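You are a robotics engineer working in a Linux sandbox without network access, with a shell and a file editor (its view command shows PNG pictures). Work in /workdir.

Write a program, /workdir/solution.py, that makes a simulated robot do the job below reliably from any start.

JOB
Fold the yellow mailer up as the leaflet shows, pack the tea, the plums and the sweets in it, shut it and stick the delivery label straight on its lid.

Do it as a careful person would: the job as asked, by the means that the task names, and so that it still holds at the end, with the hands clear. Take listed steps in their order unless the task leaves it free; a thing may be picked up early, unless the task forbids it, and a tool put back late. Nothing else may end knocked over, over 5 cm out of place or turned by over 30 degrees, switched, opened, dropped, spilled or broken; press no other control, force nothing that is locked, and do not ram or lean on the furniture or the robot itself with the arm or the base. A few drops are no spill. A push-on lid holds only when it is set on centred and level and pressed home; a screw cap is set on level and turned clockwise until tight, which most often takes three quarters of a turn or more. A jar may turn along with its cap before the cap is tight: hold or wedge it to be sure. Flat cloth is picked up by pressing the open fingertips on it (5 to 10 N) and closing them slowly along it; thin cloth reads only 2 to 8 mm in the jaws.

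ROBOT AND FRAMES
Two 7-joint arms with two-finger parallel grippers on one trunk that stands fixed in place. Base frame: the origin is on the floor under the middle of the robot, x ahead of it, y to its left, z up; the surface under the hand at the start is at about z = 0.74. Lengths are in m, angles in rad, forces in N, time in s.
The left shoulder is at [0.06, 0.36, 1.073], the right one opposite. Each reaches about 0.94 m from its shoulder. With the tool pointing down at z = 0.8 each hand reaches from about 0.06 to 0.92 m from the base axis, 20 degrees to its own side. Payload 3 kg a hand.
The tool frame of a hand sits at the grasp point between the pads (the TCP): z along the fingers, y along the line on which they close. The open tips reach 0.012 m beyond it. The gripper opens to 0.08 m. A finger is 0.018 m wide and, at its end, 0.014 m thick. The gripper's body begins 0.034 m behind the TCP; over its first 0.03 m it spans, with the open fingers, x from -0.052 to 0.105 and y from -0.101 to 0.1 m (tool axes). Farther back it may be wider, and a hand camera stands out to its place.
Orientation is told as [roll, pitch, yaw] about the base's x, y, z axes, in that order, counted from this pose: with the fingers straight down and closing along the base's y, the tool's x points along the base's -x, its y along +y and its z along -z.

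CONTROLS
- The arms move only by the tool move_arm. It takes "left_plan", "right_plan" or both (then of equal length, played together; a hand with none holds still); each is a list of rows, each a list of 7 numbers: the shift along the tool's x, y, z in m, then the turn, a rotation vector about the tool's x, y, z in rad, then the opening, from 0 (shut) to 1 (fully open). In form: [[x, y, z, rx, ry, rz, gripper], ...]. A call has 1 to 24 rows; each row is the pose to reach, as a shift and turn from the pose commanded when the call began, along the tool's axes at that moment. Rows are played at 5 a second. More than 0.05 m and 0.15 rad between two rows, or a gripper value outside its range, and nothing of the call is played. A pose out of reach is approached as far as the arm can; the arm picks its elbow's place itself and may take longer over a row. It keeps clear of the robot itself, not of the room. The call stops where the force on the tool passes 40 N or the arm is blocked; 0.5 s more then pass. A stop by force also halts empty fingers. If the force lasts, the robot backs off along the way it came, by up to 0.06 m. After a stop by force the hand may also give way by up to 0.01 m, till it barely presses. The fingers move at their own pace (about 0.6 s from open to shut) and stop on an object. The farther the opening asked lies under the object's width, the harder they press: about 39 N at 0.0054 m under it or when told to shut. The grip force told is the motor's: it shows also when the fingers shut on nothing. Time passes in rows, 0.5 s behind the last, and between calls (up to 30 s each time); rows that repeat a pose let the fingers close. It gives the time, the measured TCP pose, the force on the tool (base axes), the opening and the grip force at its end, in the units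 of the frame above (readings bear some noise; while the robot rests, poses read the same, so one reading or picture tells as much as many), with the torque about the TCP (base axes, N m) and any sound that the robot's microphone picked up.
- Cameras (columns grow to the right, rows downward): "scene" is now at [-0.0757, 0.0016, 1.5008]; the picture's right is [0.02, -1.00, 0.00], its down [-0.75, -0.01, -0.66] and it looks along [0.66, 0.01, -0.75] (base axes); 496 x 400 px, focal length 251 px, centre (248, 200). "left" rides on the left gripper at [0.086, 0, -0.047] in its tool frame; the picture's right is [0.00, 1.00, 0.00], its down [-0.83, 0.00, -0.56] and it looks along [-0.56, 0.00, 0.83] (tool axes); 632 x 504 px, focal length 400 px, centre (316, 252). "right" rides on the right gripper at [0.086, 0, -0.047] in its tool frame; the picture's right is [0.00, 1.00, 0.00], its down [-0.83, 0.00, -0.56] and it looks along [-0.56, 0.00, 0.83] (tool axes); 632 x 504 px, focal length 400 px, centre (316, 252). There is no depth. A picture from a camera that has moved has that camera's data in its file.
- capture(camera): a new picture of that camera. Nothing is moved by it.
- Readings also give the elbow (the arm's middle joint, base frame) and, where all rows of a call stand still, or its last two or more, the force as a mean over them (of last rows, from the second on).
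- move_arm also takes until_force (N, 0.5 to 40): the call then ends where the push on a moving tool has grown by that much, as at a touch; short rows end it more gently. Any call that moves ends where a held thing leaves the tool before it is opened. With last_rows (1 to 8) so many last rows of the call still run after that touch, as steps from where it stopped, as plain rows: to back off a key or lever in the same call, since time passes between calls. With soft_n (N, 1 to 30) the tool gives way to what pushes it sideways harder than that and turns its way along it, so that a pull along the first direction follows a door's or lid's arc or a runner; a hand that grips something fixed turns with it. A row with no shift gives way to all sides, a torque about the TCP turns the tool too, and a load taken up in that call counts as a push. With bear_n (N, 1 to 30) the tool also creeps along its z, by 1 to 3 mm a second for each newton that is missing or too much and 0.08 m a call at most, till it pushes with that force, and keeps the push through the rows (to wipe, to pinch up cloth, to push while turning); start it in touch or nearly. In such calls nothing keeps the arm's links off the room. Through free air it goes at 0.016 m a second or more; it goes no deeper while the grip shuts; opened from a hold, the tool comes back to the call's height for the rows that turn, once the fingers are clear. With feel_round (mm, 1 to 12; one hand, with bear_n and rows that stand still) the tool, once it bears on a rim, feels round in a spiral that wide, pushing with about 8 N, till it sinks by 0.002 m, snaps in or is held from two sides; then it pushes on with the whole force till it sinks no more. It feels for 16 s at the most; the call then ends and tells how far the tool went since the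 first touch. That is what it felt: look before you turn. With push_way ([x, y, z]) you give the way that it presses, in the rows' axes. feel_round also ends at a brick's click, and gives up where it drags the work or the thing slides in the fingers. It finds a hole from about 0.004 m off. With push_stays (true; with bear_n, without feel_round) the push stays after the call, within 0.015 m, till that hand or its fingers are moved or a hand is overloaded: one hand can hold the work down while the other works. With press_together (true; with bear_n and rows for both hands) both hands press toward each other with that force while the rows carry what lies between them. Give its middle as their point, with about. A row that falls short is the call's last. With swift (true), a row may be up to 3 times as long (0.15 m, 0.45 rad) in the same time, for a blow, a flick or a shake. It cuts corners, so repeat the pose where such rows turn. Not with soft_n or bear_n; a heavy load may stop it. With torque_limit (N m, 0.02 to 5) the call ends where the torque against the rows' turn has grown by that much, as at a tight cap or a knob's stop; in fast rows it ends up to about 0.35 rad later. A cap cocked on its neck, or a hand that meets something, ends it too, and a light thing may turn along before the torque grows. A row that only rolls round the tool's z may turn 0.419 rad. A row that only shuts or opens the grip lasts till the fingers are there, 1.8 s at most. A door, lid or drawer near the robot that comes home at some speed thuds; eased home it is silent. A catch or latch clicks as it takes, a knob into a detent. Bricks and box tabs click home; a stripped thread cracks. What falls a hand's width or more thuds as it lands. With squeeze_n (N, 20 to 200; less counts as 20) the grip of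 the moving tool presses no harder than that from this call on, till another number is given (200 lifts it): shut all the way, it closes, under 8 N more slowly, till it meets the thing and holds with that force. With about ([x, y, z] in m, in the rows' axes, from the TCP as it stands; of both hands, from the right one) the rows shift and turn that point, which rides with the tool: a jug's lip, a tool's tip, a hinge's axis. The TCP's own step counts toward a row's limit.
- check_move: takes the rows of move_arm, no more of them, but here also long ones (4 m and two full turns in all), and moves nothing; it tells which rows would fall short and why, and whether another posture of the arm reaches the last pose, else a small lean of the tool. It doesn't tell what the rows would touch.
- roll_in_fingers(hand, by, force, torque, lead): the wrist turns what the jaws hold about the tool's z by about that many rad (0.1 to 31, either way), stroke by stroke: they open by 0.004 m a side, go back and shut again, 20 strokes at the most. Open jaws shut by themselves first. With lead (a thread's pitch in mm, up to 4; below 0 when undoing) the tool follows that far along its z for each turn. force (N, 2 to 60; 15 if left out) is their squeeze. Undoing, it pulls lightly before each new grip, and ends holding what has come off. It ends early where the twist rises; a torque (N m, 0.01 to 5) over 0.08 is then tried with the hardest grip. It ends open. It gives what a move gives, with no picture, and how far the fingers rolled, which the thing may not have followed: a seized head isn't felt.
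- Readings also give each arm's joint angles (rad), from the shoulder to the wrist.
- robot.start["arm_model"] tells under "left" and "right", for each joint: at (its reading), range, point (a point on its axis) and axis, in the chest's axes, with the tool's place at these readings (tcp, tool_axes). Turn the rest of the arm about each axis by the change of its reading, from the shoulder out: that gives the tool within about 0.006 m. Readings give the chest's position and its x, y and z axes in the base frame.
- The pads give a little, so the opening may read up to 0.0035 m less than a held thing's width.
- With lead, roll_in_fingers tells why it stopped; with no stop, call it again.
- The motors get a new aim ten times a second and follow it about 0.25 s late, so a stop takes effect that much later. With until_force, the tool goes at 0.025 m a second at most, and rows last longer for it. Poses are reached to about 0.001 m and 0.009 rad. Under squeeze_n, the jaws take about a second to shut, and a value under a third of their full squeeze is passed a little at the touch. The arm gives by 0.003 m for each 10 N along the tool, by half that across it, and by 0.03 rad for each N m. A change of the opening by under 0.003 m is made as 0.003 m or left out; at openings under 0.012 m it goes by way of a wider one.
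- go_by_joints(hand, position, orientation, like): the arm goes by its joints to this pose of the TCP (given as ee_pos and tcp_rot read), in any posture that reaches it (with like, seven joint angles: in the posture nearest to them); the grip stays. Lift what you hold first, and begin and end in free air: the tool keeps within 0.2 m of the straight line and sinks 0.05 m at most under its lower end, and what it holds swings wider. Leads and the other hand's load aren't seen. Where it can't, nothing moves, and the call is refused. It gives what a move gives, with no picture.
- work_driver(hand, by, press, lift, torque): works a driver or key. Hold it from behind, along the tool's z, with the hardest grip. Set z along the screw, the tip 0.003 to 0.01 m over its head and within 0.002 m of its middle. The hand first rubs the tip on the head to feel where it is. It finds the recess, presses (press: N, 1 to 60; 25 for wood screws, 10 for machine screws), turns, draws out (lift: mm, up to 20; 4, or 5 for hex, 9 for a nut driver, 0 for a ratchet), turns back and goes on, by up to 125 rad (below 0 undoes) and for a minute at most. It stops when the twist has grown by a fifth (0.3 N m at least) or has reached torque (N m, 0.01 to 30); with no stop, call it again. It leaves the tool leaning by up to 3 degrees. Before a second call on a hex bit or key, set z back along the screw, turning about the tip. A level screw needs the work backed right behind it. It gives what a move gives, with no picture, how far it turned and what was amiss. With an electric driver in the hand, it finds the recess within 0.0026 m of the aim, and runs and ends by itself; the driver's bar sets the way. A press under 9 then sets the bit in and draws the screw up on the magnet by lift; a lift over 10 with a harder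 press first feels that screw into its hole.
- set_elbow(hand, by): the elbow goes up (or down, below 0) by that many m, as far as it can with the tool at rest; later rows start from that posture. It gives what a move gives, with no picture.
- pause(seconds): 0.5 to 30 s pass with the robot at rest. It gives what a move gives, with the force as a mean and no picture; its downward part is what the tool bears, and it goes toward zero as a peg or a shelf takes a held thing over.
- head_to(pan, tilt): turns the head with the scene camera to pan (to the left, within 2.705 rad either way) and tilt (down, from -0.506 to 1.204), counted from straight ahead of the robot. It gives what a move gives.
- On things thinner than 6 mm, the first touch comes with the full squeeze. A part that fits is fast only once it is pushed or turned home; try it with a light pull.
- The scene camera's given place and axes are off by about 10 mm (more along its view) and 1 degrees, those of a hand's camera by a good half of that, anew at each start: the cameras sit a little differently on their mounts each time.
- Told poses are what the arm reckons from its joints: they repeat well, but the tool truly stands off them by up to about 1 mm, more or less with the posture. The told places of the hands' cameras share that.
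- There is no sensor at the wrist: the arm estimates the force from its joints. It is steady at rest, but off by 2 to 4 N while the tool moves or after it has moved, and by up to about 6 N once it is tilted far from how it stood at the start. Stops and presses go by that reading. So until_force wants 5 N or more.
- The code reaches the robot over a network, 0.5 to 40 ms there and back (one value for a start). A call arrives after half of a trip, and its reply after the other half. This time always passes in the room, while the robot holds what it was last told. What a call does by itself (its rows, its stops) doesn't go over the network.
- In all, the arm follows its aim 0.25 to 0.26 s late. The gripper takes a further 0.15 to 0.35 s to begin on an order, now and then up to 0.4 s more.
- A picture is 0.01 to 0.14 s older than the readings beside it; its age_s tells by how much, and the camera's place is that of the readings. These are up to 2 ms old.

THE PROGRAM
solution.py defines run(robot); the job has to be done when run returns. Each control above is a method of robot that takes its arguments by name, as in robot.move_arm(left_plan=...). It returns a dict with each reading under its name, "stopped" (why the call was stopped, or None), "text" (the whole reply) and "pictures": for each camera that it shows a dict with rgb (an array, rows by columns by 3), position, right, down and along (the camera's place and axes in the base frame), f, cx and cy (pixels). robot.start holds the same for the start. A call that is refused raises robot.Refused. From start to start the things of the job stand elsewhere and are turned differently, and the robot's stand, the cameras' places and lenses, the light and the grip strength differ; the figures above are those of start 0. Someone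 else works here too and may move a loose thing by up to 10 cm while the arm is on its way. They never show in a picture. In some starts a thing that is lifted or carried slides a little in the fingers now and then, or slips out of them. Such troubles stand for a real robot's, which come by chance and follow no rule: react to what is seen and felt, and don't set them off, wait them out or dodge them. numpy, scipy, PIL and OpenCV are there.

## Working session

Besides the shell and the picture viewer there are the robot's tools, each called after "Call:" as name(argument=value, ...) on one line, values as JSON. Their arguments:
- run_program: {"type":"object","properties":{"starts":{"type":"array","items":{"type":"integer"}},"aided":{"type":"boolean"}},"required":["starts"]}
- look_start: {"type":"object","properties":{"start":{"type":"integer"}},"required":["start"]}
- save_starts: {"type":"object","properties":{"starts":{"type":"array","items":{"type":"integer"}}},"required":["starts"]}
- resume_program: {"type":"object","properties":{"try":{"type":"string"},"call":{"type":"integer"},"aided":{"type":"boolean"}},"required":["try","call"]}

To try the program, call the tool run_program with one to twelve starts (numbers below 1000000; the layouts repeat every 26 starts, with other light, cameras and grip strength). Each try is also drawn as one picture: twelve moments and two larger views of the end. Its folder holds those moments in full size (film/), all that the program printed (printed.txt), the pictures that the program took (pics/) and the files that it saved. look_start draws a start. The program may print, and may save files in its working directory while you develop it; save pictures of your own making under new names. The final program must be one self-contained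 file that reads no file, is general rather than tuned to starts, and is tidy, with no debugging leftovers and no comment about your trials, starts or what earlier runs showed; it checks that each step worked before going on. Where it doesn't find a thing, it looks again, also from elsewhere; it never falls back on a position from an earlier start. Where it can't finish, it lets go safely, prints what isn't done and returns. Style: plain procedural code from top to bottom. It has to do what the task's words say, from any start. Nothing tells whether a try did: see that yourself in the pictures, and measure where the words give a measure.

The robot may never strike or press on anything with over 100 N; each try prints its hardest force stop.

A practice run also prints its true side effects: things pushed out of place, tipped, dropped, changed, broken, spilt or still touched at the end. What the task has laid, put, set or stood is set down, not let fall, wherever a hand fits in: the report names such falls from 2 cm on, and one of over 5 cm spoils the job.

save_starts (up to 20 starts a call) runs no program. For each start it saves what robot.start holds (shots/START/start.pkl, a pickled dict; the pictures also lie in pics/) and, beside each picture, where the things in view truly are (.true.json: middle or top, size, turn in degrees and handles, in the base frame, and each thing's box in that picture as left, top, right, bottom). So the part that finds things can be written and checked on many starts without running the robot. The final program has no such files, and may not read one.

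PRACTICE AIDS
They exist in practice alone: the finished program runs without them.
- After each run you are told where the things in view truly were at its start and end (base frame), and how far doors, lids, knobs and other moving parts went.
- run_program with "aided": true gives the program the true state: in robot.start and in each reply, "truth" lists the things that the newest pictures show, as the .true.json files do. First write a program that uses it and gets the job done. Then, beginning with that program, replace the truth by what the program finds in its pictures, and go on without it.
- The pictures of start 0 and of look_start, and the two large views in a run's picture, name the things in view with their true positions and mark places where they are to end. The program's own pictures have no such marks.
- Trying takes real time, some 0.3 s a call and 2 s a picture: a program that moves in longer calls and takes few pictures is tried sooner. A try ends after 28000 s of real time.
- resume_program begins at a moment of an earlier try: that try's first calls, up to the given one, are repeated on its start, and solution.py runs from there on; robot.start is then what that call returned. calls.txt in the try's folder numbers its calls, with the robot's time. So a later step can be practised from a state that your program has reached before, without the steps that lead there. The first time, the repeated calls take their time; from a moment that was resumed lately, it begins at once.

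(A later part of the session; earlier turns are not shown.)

View /workdir/m1.png

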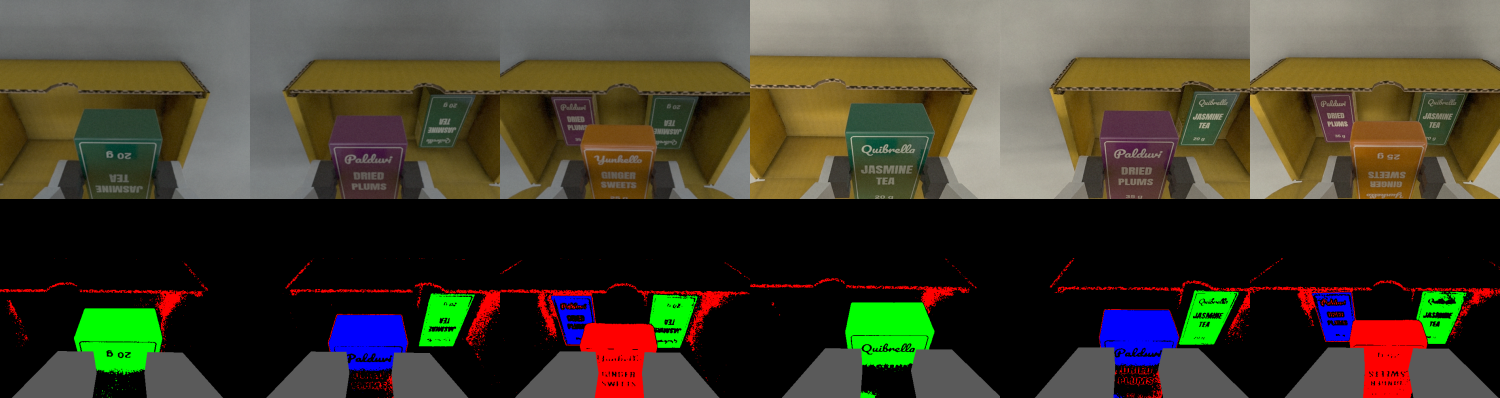

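```bash
cd /workdir; wc -l dev/src/*; cat dev/src/a_core.py dev/src/b_model.py
```

```text
  226 dev/src/a_core.py
   97 dev/src/b_model.py
  220 dev/src/c_see.py
  209 dev/src/d1_look.py
  130 dev/src/d2_plan.py
  452 dev/src/e_fold.py
  153 dev/src/f_pack.py
  132 dev/src/g_shut.py
  144 dev/src/h_label.py
   76 dev/src/i_job.py
   93 dev/src/z_dev.py
 1932 total
"""Folds the yellow mailer, packs the three cartons in it, shuts it and labels it."""
import re

import cv2
import numpy as np
from scipy.spatial.transform import Rotation

DEG = np.pi / 180
TABLE = 0.74            # height of the table top
TIP = 0.012             # the finger tips lie this far beyond the TCP
FULL = 0.08             # widest opening
UP = np.array([0.0, 0.0, 1.0])
TOOL_DOWN = np.diag([-1.0, 1.0, -1.0])
HAND = {1: 'right', -1: 'left'}     # a side is +1 (right) or -1 (left)

world = {}              # the robot, its last reading, the hands' aims and what is known of the scene


class Failed(Exception):
    """A step did not work."""


def check(condition, trouble):
    if not condition:
        raise Failed(trouble)


# ---------------------------------------------------------------- geometry

def vec(*values):
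    return np.array(values, float)


def unit(v):
    return np.asarray(v, float) / np.linalg.norm(v)


def turned(rotvec):
    return cv2.Rodrigues(np.array(rotvec, float))[0]


def turn_of(matrix):
    return Rotation.from_matrix(matrix).as_rotvec()


def about_z(angle):
    return turned([0, 0, angle])


def way(degrees):
    return vec(np.cos(degrees * DEG), np.sin(degrees * DEG))


def wrap(angle, period=2 * np.pi):
    return (angle + period / 2) % period - period / 2


def tool_axes(camera, lean=(0, 0)):
    """Axes of a hand that points down with its camera toward the bearing `camera`,
    its wrist then leant by `lean` degrees toward x and y."""
    x = vec(*way(camera), 0)
    upright = np.array([x, np.cross(-UP, x), -UP]).T
    return turned(vec(-lean[1], lean[0], 0) * DEG) @ upright


def placed(points, place):
    """Base coordinates of points that are given in the frame of a place (x, y, yaw) on the table."""
    return np.asarray(points, float) @ about_z(place[2]).T + vec(place[0], place[1], TABLE)


def in_base(point):
    return placed(point, world['mailer'])


def in_mailer(point):
    x, y, yaw = world['mailer']
    return about_z(-yaw) @ (np.asarray(point, float) - vec(x, y, TABLE))


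def pose_at(side, point, axes, width, spot=(0, 0, TIP), place=None):
    """The pose (position, axes, opening) that puts `spot` of the tool on `point` of the mailer's frame, or that of `place`.
    All is given as for the right hand and is mirrored for the left."""
    place = world['mailer'] if place is None else place
    mirror = vec(side, 1, 1)
    position = (np.asarray(point, float) - axes @ np.asarray(spot, float)) * mirror
    axes = axes * mirror[:, None] * vec(1, side, 1)
    return placed(position, place), about_z(place[2]) @ axes, width


def spot_now(side, spot=(0, 0, TIP)):
    """Where `spot` of the tool stands in the mailer's frame, mirrored as in pose_at."""
    position, axes, _ = measured(side)
    return in_mailer(position + axes @ (vec(*spot) * vec(1, side, 1))) * vec(side, 1, 1)


def shifted(pose, shift=(0, 0, 0), width=None):
    return pose[0] + np.asarray(shift, float), pose[1], pose[2] if width is None else width


# ---------------------------------------------------------------- motion

def reading(side, name):
    return world['reading'][HAND[side] + '_' + name]


def measured(side):
    axes = Rotation.from_euler('xyz', reading(side, 'tcp_rot')).as_matrix() @ TOOL_DOWN
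    return np.array(reading(side, 'ee_pos')), axes, reading(side, 'opening')


def aim(side):
    return world['aim'][side]


def resync(side):
    """Takes the measured pose as the commanded one; true in free air and after a stop."""
    world['aim'][side] = measured(side)[:2] + (aim(side)[2],)


def split(start, path, step, turn, ease):
    """Cuts a path of poses into rows; with `ease` the last rows grow shorter."""
    rows = []
    for index, end in enumerate(path):
        shift, rotvec = end[0] - start[0], turn_of(end[1] @ start[1].T)
        count = max(np.linalg.norm(shift) / step, np.linalg.norm(rotvec) / turn)
        parts = list(np.arange(1, max(1, np.ceil(count - 1e-6)) + 1))
        if ease and index == len(path) - 1 and np.linalg.norm(shift) / len(parts) > 0.012:
            parts[-1:] = [parts[-1] - 0.45, parts[-1] - 0.13, parts[-1]]
        for part in np.array(parts) / parts[-1]:
            rows.append((start[0] + shift * part, turned(rotvec * part) @ start[1], end[2]))
        start = end
    return rows


def plan_rows(start, rows):
    return [[float(v) for v in (*(start[1].T @ (position - start[0])), *turn_of(start[1].T @ axes),
                                np.clip(width / FULL, 0, 1))] for position, axes, width in rows]


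def note_reply(reply):
    world['reading'] = reply
    world['heard'] += str(reply.get('heard') or '')


def move_both(paths, step=0.045, turn=0.14, ease=True, **options):
    """Moves the hands along their paths. Returns why they stopped, or None."""
    rows = {side: split(aim(side), path, step, turn, ease) for side, path in paths.items()}
    count = max(len(r) for r in rows.values())
    rows = {side: r + r[-1:] * (count - len(r)) for side, r in rows.items()}
    for side in paths:
        world['doing'][side] = 'moving'
    done = 0
    while done < count:
        batch = {side: r[done:done + 24] for side, r in rows.items()}
        plans = {HAND[side] + '_plan': plan_rows(aim(side), r) for side, r in batch.items()}
        note_reply(world['robot'].move_arm(**plans, **options))
        stop = world['reading']['stopped']
        for side, r in batch.items():
            world['aim'][side] = r[-1]
        if stop:
            for side in paths:
                resync(side)
            row = re.search(r'row (\d+)', stop)
            if 'left the tool' not in stop or not row:
                return stop
            done += int(row.group(1))
            rest = {side: r[min(done, count - 1):] for side, r in rows.items()}
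            return move_both(rest, step * 1.2, turn, False, **options)
        for side in paths:
            if np.linalg.norm(measured(side)[0] - aim(side)[0]) > 0.025:
                resync(side)
                return 'the %s hand fell short' % HAND[side]
        done += 24
    return None


def move(side, *path, **options):
    """Moves one hand along a path on which nothing should stop it."""
    stop = move_both({side: path}, **options)
    check(not stop, stop)


def feel(side, pose, force=6, step=0.0008):
    """Creeps toward a pose and tells whether the hand met something."""
    return move_both({side: [pose]}, step=step, ease=False, until_force=force) is not None


def set_width(side, width, **options):
    move(side, shifted(aim(side), width=width), **options)


def wait(seconds):
    note_reply(world['robot'].pause(seconds=seconds))


def swing(side, pose, wrist=0.0):
    """Goes to a pose by the joints, with the forearm rolled by about `wrist`.
    The right elbow stays up; the left one goes out, which leaves more room between the arms."""
    orientation = Rotation.from_matrix(pose[1] @ TOOL_DOWN).as_euler('xyz')
    like = [0, 0, 0, 2.4, wrist, 0.6, -1.5 - 0.8 * wrist] if side > 0 else [1.5, -1.1, -1.2, 2.6, -1.0, 1.3, -0.6]
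    world['doing'][side] = 'moving'
    try:
        note_reply(world['robot'].go_by_joints(hand=HAND[side], position=pose[0].tolist(), orientation=orientation.tolist(), like=like))
    except world['robot'].Refused as refusal:
        raise Failed(str(refusal))
    resync(side)
    check(not world['reading']['stopped'], world['reading']['stopped'])


def bear_down(side, force, doing='pressing'):
    """Presses straight down and keeps the push while the other hand works."""
    push = [float(v) for v in aim(side)[1].T @ -UP]
    stop = move_both({side: [aim(side)] * 8}, bear_n=force, push_way=push, push_stays=True)
    resync(side)
    check(not stop, stop)
    world['doing'][side] = doing


def draw_back(side):
    """Takes a hand off what it touches and back along its fingers."""
    resync(side)
    lifted = shifted(aim(side), UP * 0.011)
    move_both({side: [lifted, shifted(lifted, -0.02 * lifted[1][:, 2])]}, step=0.011, ease=False)
    resync(side)


# ---------------------------------------------------------------- the things
# The mailer's frame: origin under the middle of its base, x along its length to the right, y toward the lid.
# A panel is (parent, a point on its crease, the way it extends, outline on the flat blank).

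HALF_CARD = 0.0015
CARTONS = {'tea': (0.044, 0.078, 0.024), 'plums': (0.040, 0.072, 0.022), 'sweets': (0.040, 0.064, 0.018)}
LABEL = (0.06, 0.08, 0.0005)
FEEDER = (0.12, 0.118, 0.075)
FEEDER_BEHIND = 0.043   # from the middle of the label to that of its feeder
LID_TOP = 0.063


def strip(half_width, y0, y1):
    return [(-half_width, y0), (half_width, y0), (half_width, y1), (-half_width, y1)]


def mailer_panels():
    corner = [(0.0605 + 0.022 * np.cos(a), 0.263 + 0.022 * np.sin(a)) for a in np.linspace(0, np.pi / 2, 4)]
    tuck = [(0.0825, 0.230)] + corner
    ear = [(0.095, 0.061), (0.144, 0.061), (0.1475, 0.065), (0.1475, 0.1005), (0.1235, 0.1145), (0.095, 0.1165)]
    wing = [(0.0875, 0.121), (0.0985, 0.123), (0.1095, 0.130), (0.1215, 0.143), (0.139, 0.169),
            (0.139, 0.206), (0.0875, 0.224)]
    panels = {
        'base': (None, (0, 0), (0, 0), strip(0.098, -0.058, 0.058)),
        'front': ('base', (0, -0.058), (0, -1), strip(0.095, -0.119, -0.058)),
        'back': ('base', (0, 0.058), (0, 1), strip(0.095, 0.058, 0.118)),
        'lid': ('back', (0, 0.118), (0, 1), strip(0.0875, 0.118, 0.230)),
        'tuck': ('lid', (0, 0.230), (0, 1), tuck + [(-x, y) for x, y in tuck[::-1]]),
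    }
    for side in HAND:
        for name, parent, crease, outline in [
                ('front ear', 'front', 0.095, [(x, -y) for x, y in ear]),
                ('back ear', 'back', 0.095, ear),
                ('wing', 'lid', 0.0875, wing),
                ('outer', 'base', 0.098, [(0.098, -0.059), (0.159, -0.059), (0.159, 0.059), (0.098, 0.059)]),
                ('top', ('outer', side), 0.159, [(0.159, -0.057), (0.166, -0.055), (0.166, 0.055), (0.159, 0.057)]),
                ('inner', ('top', side), 0.166, [(0.166, -0.055), (0.2245, -0.052), (0.2245, 0.052), (0.166, 0.055)])]:
            panels[name, side] = (parent, (side * crease, 0), (side, 0), [(side * x, y) for x, y in outline])
    return panels


PANELS = mailer_panels()


def prism(outline, low, high):
    """The corners of a solid with this outline."""
    return np.array([(x, y, z) for z in (low, high) for x, y in outline])


CARD = {name: prism(panel[3], 0, 2 * HALF_CARD) for name, panel in PANELS.items()}


def panel_places(angles):
    """For each panel the turn and shift that take it from the flat blank to its folded place.
    By the angle 'rock' the whole mailer has tipped back about its back crease."""
    def about(crease, outward, angle):
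        fold = turned(vec(outward[1], -outward[0], 0) * angle * DEG)
        hinge = vec(*crease, HALF_CARD)
        return fold, hinge - fold @ hinge

    places = {'base': about((0, 0.058), (0, -1), angles.get('rock', 0))}
    for name, (parent, crease, outward, _) in PANELS.items():
        if parent:
            (axes, shift), (fold, offset) = places[parent], about(crease, outward, angles.get(name, 0))
            places[name] = axes @ fold, shift + axes @ offset
    return places


def place_of(values):
    return vec(values['x'], values['y'], values['yaw'] * DEG)


def values_of(place):
    return {'x': place[0], 'y': place[1], 'yaw': place[2] / DEG}


def mailer_solids(values):
    return [placed(CARD[name] @ axes.T + shift, place_of(values)) for name, (axes, shift) in panel_places(values).items()]


def block(size, low=0.0, y=0.0):
    return prism(strip(size[0] / 2, y - size[1] / 2, y + size[1] / 2), low, low + size[2])


def finger_solids(side):
    position, axes, width = measured(side)
    finger = np.vstack([prism(strip(0.011, -0.005, 0.016), -0.008, 0.014), prism(strip(0.013, 0, 0.03), -0.04, -0.02)])
    return [position + ((finger + vec(0, width / 2, 0)) * vec(1, sign, 1)) @ axes.T for sign in (1, -1)]


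def arm_solids(side):
    """Rough solids round the hand, its camera, the wrist and the forearm."""
    position, axes, _ = measured(side)
    parts = [block((0.075, 0.21, 0.085), -0.115), block((0.11, 0.11, 0.2), -0.31), block((0.17, 0.04, 0.07), -0.1) + vec(0.025, 0, 0)]
    cube = block((0.15, 0.15, 0.15), -0.075)
    forearm = np.vstack([cube + position - 0.26 * axes[:, 2], cube + reading(side, 'elbow')])
    return [position + part @ axes.T for part in parts] + [forearm]
```

```bash
cd /workdir; cat dev/src/d2_plan.py dev/src/f_pack.py dev/src/i_job.py
```

```text
# ---------------------------------------------------------------- making room
# A zone is a list of rectangles (left, right, front, back) in the mailer's frame.

BLANK = [(-0.23, 0.23, -0.06, 0.06), (-0.15, 0.15, -0.12, 0.225), (-0.085, 0.085, 0.2, 0.287)]
TRAY = [(-0.23, 0.23, -0.06, 0.06), (-0.15, 0.15, -0.12, 0.175)]
LOW_WORK = TRAY + [(-0.31, 0.31, -0.04, 0.05)]
HIGH_WORK = TRAY + [(-0.385, 0.385, -0.07, 0.05), (-0.35, 0.35, -0.09, 0.1), (-0.27, 0.27, -0.125, 0.175)]
SHOULDERS = {side: vec(0.06, -0.36 * side) for side in HAND}
OVERHANG = 0.02         # of the front wall, while the first creases are made


def wing_zones(side):
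    """The zones that low and high things have to keep out of while that hand raises the back wall."""
    def beside(reach, front, back):
        return (*sorted([0, reach * side]), front, back)

    low = BLANK + [beside(0.19, 0.15, 0.25), beside(-0.31, -0.04, 0.05)]
    return low, low + [beside(0.3, 0, 0.19), beside(0.26, 0, 0.31), beside(0.21, -0.16, 0), beside(-0.26, -0.11, 0.11)]


def feeder_points():
    """Points round the feeder and the label that sticks out of it."""
    body = [(x, FEEDER_BEHIND + y, 0) for x in (-0.06, 0, 0.06) for y in (-0.06, 0, 0.06)]
    return placed(np.vstack([body, block(LABEL)[:2]]), world['label'])[:, :2]


def room(points, places, zone):
    """How far each point lies outside the zone at each of the places; below 0 inside."""
    offset = np.reshape(points, (1, -1, 2)) - np.reshape(places, (-1, 1, 3))[..., :2]
    yaw = np.reshape(places, (-1, 3))[:, 2:]
    x = offset[..., 0] * np.cos(yaw) + offset[..., 1] * np.sin(yaw)
    y = offset[..., 1] * np.cos(yaw) - offset[..., 0] * np.sin(yaw)
    gaps = []
    for left, right, front, back in zone:
        across, along = np.maximum(left - x, x - right), np.maximum(front - y, y - back)
        gaps.append(np.hypot(np.maximum(across, 0), np.maximum(along, 0)) + np.minimum(np.maximum(across, along), 0))
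    return np.min(gaps, 0)


def crowding(places, low, high):
    """For each place, a cost for how near the feeder, the leaflet and the robot are, and the room left to each carton."""
    fixed = np.vstack([feeder_points(), world['leaflet'][::4], world['leaflet'][-1:], [(0.14, y) for y in np.arange(-0.2, 0.21, 0.05)]])
    gap = room(fixed, places, high).min(1)
    cost = 300 * np.maximum(0.012 - gap, 0) + 25 * np.maximum(0.04 - gap, 0)
    return cost, room([place[:2] for place in world['cartons'].values()], places, low)


def place_cost(places, low, high, best_x):
    """A cost for working at each of the places: what is in the way, and how far it is from where the arms work best."""
    cost, cartons = crowding(places, low, high)
    return cost + 0.4 * (cartons < 0.055).sum(1) + (((places - vec(best_x, 0, -90 * DEG)) / vec(0.07, 0.25, 0.45)) ** 2).sum(1)


def reach_cost(places):
    """A cost for each place at which a hand would fold too near its shoulder or too far from it."""
    cost = 0
    for side, shoulder in SHOULDERS.items():
        def reach(x, y):
            return room(shoulder, places, [(side * x, side * x, y, y)])[:, 0]
        cost += 30 * np.maximum(0.45 - reach(0.07, -0.07), 0) + 60 * np.maximum(0.36 - reach(0.24, -0.05), 0)
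        cost += 150 * np.maximum(reach(0.02, 0.09) - 0.78, 0)
    return cost


def route(start, goal, bow=(0, 0), turns=0):
    """Places from start to goal, along a line that is bent aside by `bow`."""
    change = vec(*(goal - start)[:2], wrap(goal[2] - start[2]) + 2 * np.pi * turns)
    return np.array([start + change * part + vec(*bow, 0) * np.sin(np.pi * part) for part in np.linspace(0, 1, 25)])


def route_cost(places):
    cost, cartons = crowding(places, BLANK, BLANK)
    length = np.linalg.norm(np.diff(places * vec(1, 1, 0.2), axis=0), axis=1).sum()
    off_table = max(world['edge'] + 0.09 - places[:, 0].min(), 0)
    return cost.max() + 0.2 * cost.mean() + 0.4 * (cartons.min(0) < 0.055).sum() + 3 * length + 200 * off_table


def best_route(goal):
    """The cheapest way for the flat blank to `goal`, and its cost."""
    start = world['mailer']
    turn = wrap(goal[2] - start[2])
    routes = [route(start, goal, (x, y), turns) for x in (-0.05, 0, 0.05) for y in (-0.1, -0.05, 0, 0.05, 0.1)
              for turns in [0] + [-np.sign(turn)] * int(abs(turn) > 2)]
    costs = [route_cost(places) for places in routes]
    return routes[int(np.argmin(costs))], min(costs)


def choose_places():
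    """Chooses where the blank is creased at the table's edge and by which hand, where its back wall is raised,
    and where the rest is done."""
    places = np.array([(x, y, yaw * DEG) for x in np.arange(max(0.42, world['edge'] + 0.1), 0.6, 0.015)
                       for y in np.arange(-0.2, 0.35, 0.02) for yaw in range(-114, -65, 6)])
    work_cost = place_cost(places, LOW_WORK, HIGH_WORK, 0.54) + reach_cost(places)
    plans = []
    for side in HAND:
        wing_cost = place_cost(places, *wing_zones(side), 0.49)
        for work in (work_cost.argmin(), (work_cost + wing_cost).argmin()):
            apart = np.linalg.norm((places - places[work]) * vec(1, 1, 0.2), axis=1)
            cost = work_cost[work] + wing_cost + 3 * apart + 0.4 * (apart > 0)
            wing = places[cost.argmin()]
            for y in np.arange(0, 0.27, 0.03) * side:
                edge = vec(world['edge'] + 0.119 - OVERHANG, y, -90 * DEG)
                total = cost.min() + best_route(edge)[1] + route_cost(route(edge, wing)) + ((abs(y) - 0.07) / 0.2) ** 2
                plans.append((total, side, edge, wing, places[work]))
    _, world['edge hand'], world['edge place'], world['wing place'], world['work place'] = min(plans, key=lambda plan: plan[0])
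    log('plan', round(_, 2), world['edge hand'], *[np.round(world[k + ' place'] / vec(1, 1, DEG), 3) for k in ('edge', 'wing', 'work')])


def clear_way(places):
    """Moves the cartons that lie on the blank's way, or where the hands will work, to bare spots."""
    zones = [(np.vstack([places, route(world['edge place'], world['wing place'])]), BLANK),
             (world['wing place'], wing_zones(world['edge hand'])[0]),
             (route(world['wing place'], world['work place']), TRAY), (world['work place'], LOW_WORK)]

    def room_at(points):
        return np.min([room(points, where, zone).min(0) for where, zone in zones], 0)

    def distance_to(points):
        return np.linalg.norm(world['bare'][:, None] - np.reshape(points, (-1, 2)), axis=2).min(1)

    for name in CARTONS:
        if room_at(world['cartons'][name][:2]) < 0.05:
            reach = distance_to(SHOULDERS[-1])
            spare = np.min([room_at(world['bare']) - 0.07, distance_to(world['leaflet']) - 0.15, distance_to(world['label'][:2]) - 0.25,
                            distance_to([world['cartons'][other][:2] for other in CARTONS if other != name]) - 0.115,
                            reach - 0.33, 0.75 - reach], 0)
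            cost = distance_to(world['cartons'][name][:2]) - 30 * np.minimum(spare, 0)
            attempt(set_aside, name, world['bare'][cost.argmin()])


# ---------------------------------------------------------------- packing
# The left hand handles the cartons.

FLOOR = 0.003           # the top of the mailer's base
BITE = 0.007            # so much of a carton's height is gripped, which keeps the palm over the walls
BERTHS = {'tea': -0.039, 'plums': 0.041, 'sweets': 0.002}


def at_height(pose, height, width=None):
    """A pose with the finger tips that high over the table."""
    return shifted(pose, UP * (TABLE + TIP + height - pose[0][2]), width)


def round_the_lid(pose):
    """The pose, moved far enough to the left for the hand to pass the lid."""
    x, y, z = in_mailer(pose[0])
    return in_base((min(x, -0.29) if world['folds']['back'] > 45 else x, y, z)), pose[1], pose[2]


def seek_carton(name):
    """Looks for a carton from two places high over the table."""
    for x, aside in [(0.42, 0.3), (0.52, 0.1)]:
        high = vec(x, min(world['mailer'][1] + aside, 0.5), TABLE + 0.42), tool_axes(180, (15, 0)), FULL
        move(-1, at_height(aim(-1), 0.36), high)
        place = find_carton(name, [take_view('scene'), take_view('left')])
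        if place is not None:
            world['cartons'][name] = place
            return
    raise Failed('the %s was not seen' % name)


def carton_grip(name, place, bearing):
    width, _, height = CARTONS[name]
    axes = tool_axes(bearing)
    return vec(*place[:2], TABLE + height - BITE + TIP) + 0.006 * axes[:, 0], axes, width + 0.016


def stand_over(name):
    """Lowers the open hand toward a carton and looks at it again at each stage. Returns the hand's bearing."""
    bearing = 135
    for _ in range(8):
        place, (position, axes, _) = world['cartons'][name], aim(-1)
        bearing += wrap(place[2] / DEG + 90 - bearing, 180)
        grip = carton_grip(name, place, bearing)
        off, height = np.linalg.norm((position - grip[0])[:2]), position[2] - grip[0][2]
        over = off < 0.015 and height < 0.08 and np.linalg.norm(turn_of(grip[1] @ axes.T)) < 0.3
        if over and height < 0.03:
            return bearing
        hover = shifted(grip, UP * (0.025 if over else 0.07), FULL)
        if height > 0.08:
            move(-1, round_the_lid(at_height(hover, max(0.13, height))), round_the_lid(at_height(hover, 0.13)), hover)
        else:
            move(-1, shifted(aim(-1), UP * max(hover[0][2] - position[2], 0)), hover)
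        place = find_carton(name, [take_view('left')])
        if place is None:
            move(-1, round_the_lid(at_height(hover, 0.13)))
            seek_carton(name)
        else:
            world['cartons'][name] = place
        dev_carton(name)
    raise Failed('the %s could not be made out' % name)


def carry(*path, **options):
    move(-1, *path, **options)
    check(reading(-1, 'opening') > 0.015, 'the carton slipped out of the fingers')


def pick_carton(name):
    bearing = stand_over(name)
    grip = carton_grip(name, world['cartons'][name], bearing)
    move(-1, shifted(grip, UP * 0.018))
    resync(-1)
    check(not feel(-1, grip, force=8, step=0.004), 'the fingers met something beside the %s' % name)
    set_width(-1, 0, squeeze_n=20)
    note('gripped ' + name, -1)
    check(abs(reading(-1, 'opening') - CARTONS[name][0]) < 0.007, 'the %s was not gripped' % name)
    carry(shifted(aim(-1), UP * 0.01), at_height(aim(-1), 0.052), step=0.02)
    return bearing


def set_aside(name, spot):
    bearing = pick_carton(name)
    place = vec(*spot, world['cartons'][name][2])
    down = shifted(carton_grip(name, place, bearing), width=0)
    carry(at_height(down, 0.052), shifted(down, UP * 0.015), step=0.03)
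    feel(-1, shifted(down, -UP * 0.002), step=0.0015)
    world['cartons'][name] = place
    let_go(-1, CARTONS[name][0] + 0.012)
    park(-1)


def in_tray(x, height, width, y=-0.002):
    """The finger tips across the tray; higher up they keep farther from the lid."""
    return pose_at(-1, (-x, np.interp(height, [0.088, 0.095], [y, -0.025]), height), tool_axes(-90), width)


def is_packed(name):
    """Looks down into the tray for the carton's colour."""
    move(-1, in_tray(0, 0.12, FULL))
    view = take_view('left')
    inside = painted(view, [placed(block((0.17, 0.1, 0), 0.025), world['mailer'])]) & ~view['hidden']
    lit = view['value'] > 0.55 * np.median(view['value'][inside])
    share = opened((colour_map(view, name) > 0.55) & lit, 3)[inside].mean()
    log('   share', name, round(share, 3))
    return share > 0.05


def lower_into_tray(name):
    """Carries the held carton over its berth, allows for how it has slid in the fingers, and sets it down."""
    width, _, height = CARTONS[name]
    x, low = BERTHS[name], FLOOR + (CARTONS['tea'][2] + 0.002 if name == 'sweets' else height - BITE)
    carry(round_the_lid(aim(-1)), at_height(in_tray(-0.27, 0.096, 0), 0.052), in_tray(-0.22, 0.096, 0), in_tray(x, 0.096, 0), step=0.04)
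    resync(-1)
    place = find_carton(name, [take_view('left')], 0.096 + BITE - height)
    slid = (0, 0) if place is None else in_mailer(vec(*place[:2], TABLE))[:2] - (x, -0.019)
    log('   in hand', np.round(np.array(slid) * 1000, 1), place is None)
    y = np.clip(-0.002 - slid[1] * (abs(slid[0]) < 0.006), -0.022, 0.002)
    carry(in_tray(x, 0.088, 0, y), in_tray(x, low + 0.016, 0, y), step=0.012)
    feel(-1, in_tray(x, low - 0.001, 0, y), step=0.0015)
    note('down ' + name, -1)
    set_width(-1, width + 0.005)
    move(-1, shifted(aim(-1), UP * 0.012), in_tray(x, 0.088, width + 0.005, y), in_tray(x, 0.11, width + 0.005), step=0.02)


def spread_cartons():
    """Pushes the first two cartons apart with the backs of the fingers."""
    x = BERTHS['sweets']
    move(-1, in_tray(x, 0.096, 0), in_tray(x, 0.088, 0), in_tray(x, 0.056, 0), step=0.02)
    if not feel(-1, in_tray(x, 0.020, 0), force=8, step=0.003):
        move_both({-1: [in_tray(x, 0.020, width) for width in (0.014, 0.021, 0.028, 0.028, 0.022)]})
    note('spread', -1)
    move(-1, *[in_tray(x, height, aim(-1)[2]) for height in (0.088, 0.096, 0.12)], step=0.02)


def pack_carton(name):
    if world['again']:
        move(-1, in_tray(-0.27, 0.13, FULL))
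    if not (world['again'] and is_packed(name)):
        if world['again']:
            move(-1, in_tray(-0.27, 0.13, FULL))
        pick_carton(name)
        lower_into_tray(name)
        check(is_packed(name), 'the %s is not in the mailer' % name)
    dev_packed()
    if name == 'plums':
        spread_cartons()
    move(-1, in_tray(-0.27, 0.13, FULL))
    if name == 'sweets':
        park(-1)
        look()


# ---------------------------------------------------------------- the job

TRIES = 4


def let_all_go():
    """Sets down what a hand carries, lets go of the card and takes both hands clear."""
    for side in sorted(HAND, key=lambda side: world['doing'][side] != 'moving'):
        if world['doing'][side] == 'parked':
            continue
        resync(side)
        if aim(side)[2] == 0:
            if reading(side, 'opening') > 0.015:
                feel(side, at_height(aim(side), 0), step=0.003)
            move_both({side: [shifted(aim(side), width=reading(side, 'opening') + 0.02)]})
        draw_back(side)
        park(side)


def attempt(step, *arguments, panels=()):
    """Does a step; when it fails, takes the hands clear, looks at how things stand and does it again."""
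    for count in range(TRIES):
        try:
            if count:
                let_all_go()
                if step is not survey:
                    look(*panels)
            world['again'] = count > 0
            return step(*arguments)
        except Failed as trouble:
            log('   FAILED', step.__name__, arguments, trouble)
            note('at failure')
            if count == TRIES - 1:
                raise
            print('Once more, as %s.' % trouble)


def job():
    """The steps: what each does, its function and arguments, and the panels that it moves."""
    yield 'finding the things', survey, (), ()
    yield 'choosing where to work', choose_places, (), ()
    yield 'creasing the back wall', crease_back_wall, (), ('back', 'rock')
    yield 'raising the front wall', raise_front_wall, (), ('front', 'back', 'rock')
    yield 'raising the back wall', raise_back_wall, (), ('back', 'lid', 'rock')
    for side in (world['edge hand'], -world['edge hand']):
        yield 'folding the ears in', fold_ears, (side,), ('front', 'back', ('front ear', side), ('back ear', side))
    for side in HAND:
        yield 'folding the side walls', fold_side_wall, (side,), ('front', 'back', ('outer', side), ('inner', side))
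    for name in CARTONS:
        yield 'packing the ' + name, pack_carton, (name,), ()
    for side in HAND:
        yield 'folding the wings of the lid', fold_wing, (side,), ('lid', ('wing', side))
    yield 'shutting the lid', shut_lid, (), ('lid', 'tuck')
    yield 'sticking the label on', stick_label, (), ()


def run(robot):
    world.update(robot=robot, reading=robot.start, heard='', doing=dict.fromkeys(HAND, 'moving'), edge=0.4, cartons={}, greys={},
                 mounts={camera: np.zeros(6) for camera in CAMERAS}, folds=dict.fromkeys([*PANELS, 'rock'], 0.0))
    world['aim'] = {side: measured(side) for side in HAND}
    world.update({'side walls': dict.fromkeys(HAND, 'flat'), 'label taken': False})
    dev_init(robot)
    for task, step, arguments, panels in job():
        try:
            attempt(step, *arguments, panels=panels)
            dev_step(task)
        except (Failed, robot.Refused) as trouble:
            print('Not done: %s and all that follows it, as %s.' % (task, trouble))
            try:
                let_all_go()
            except (Failed, robot.Refused):
                print('The hands could not be taken clear.')
            return
    print('The mailer is folded, packed, shut and labelled.')
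```

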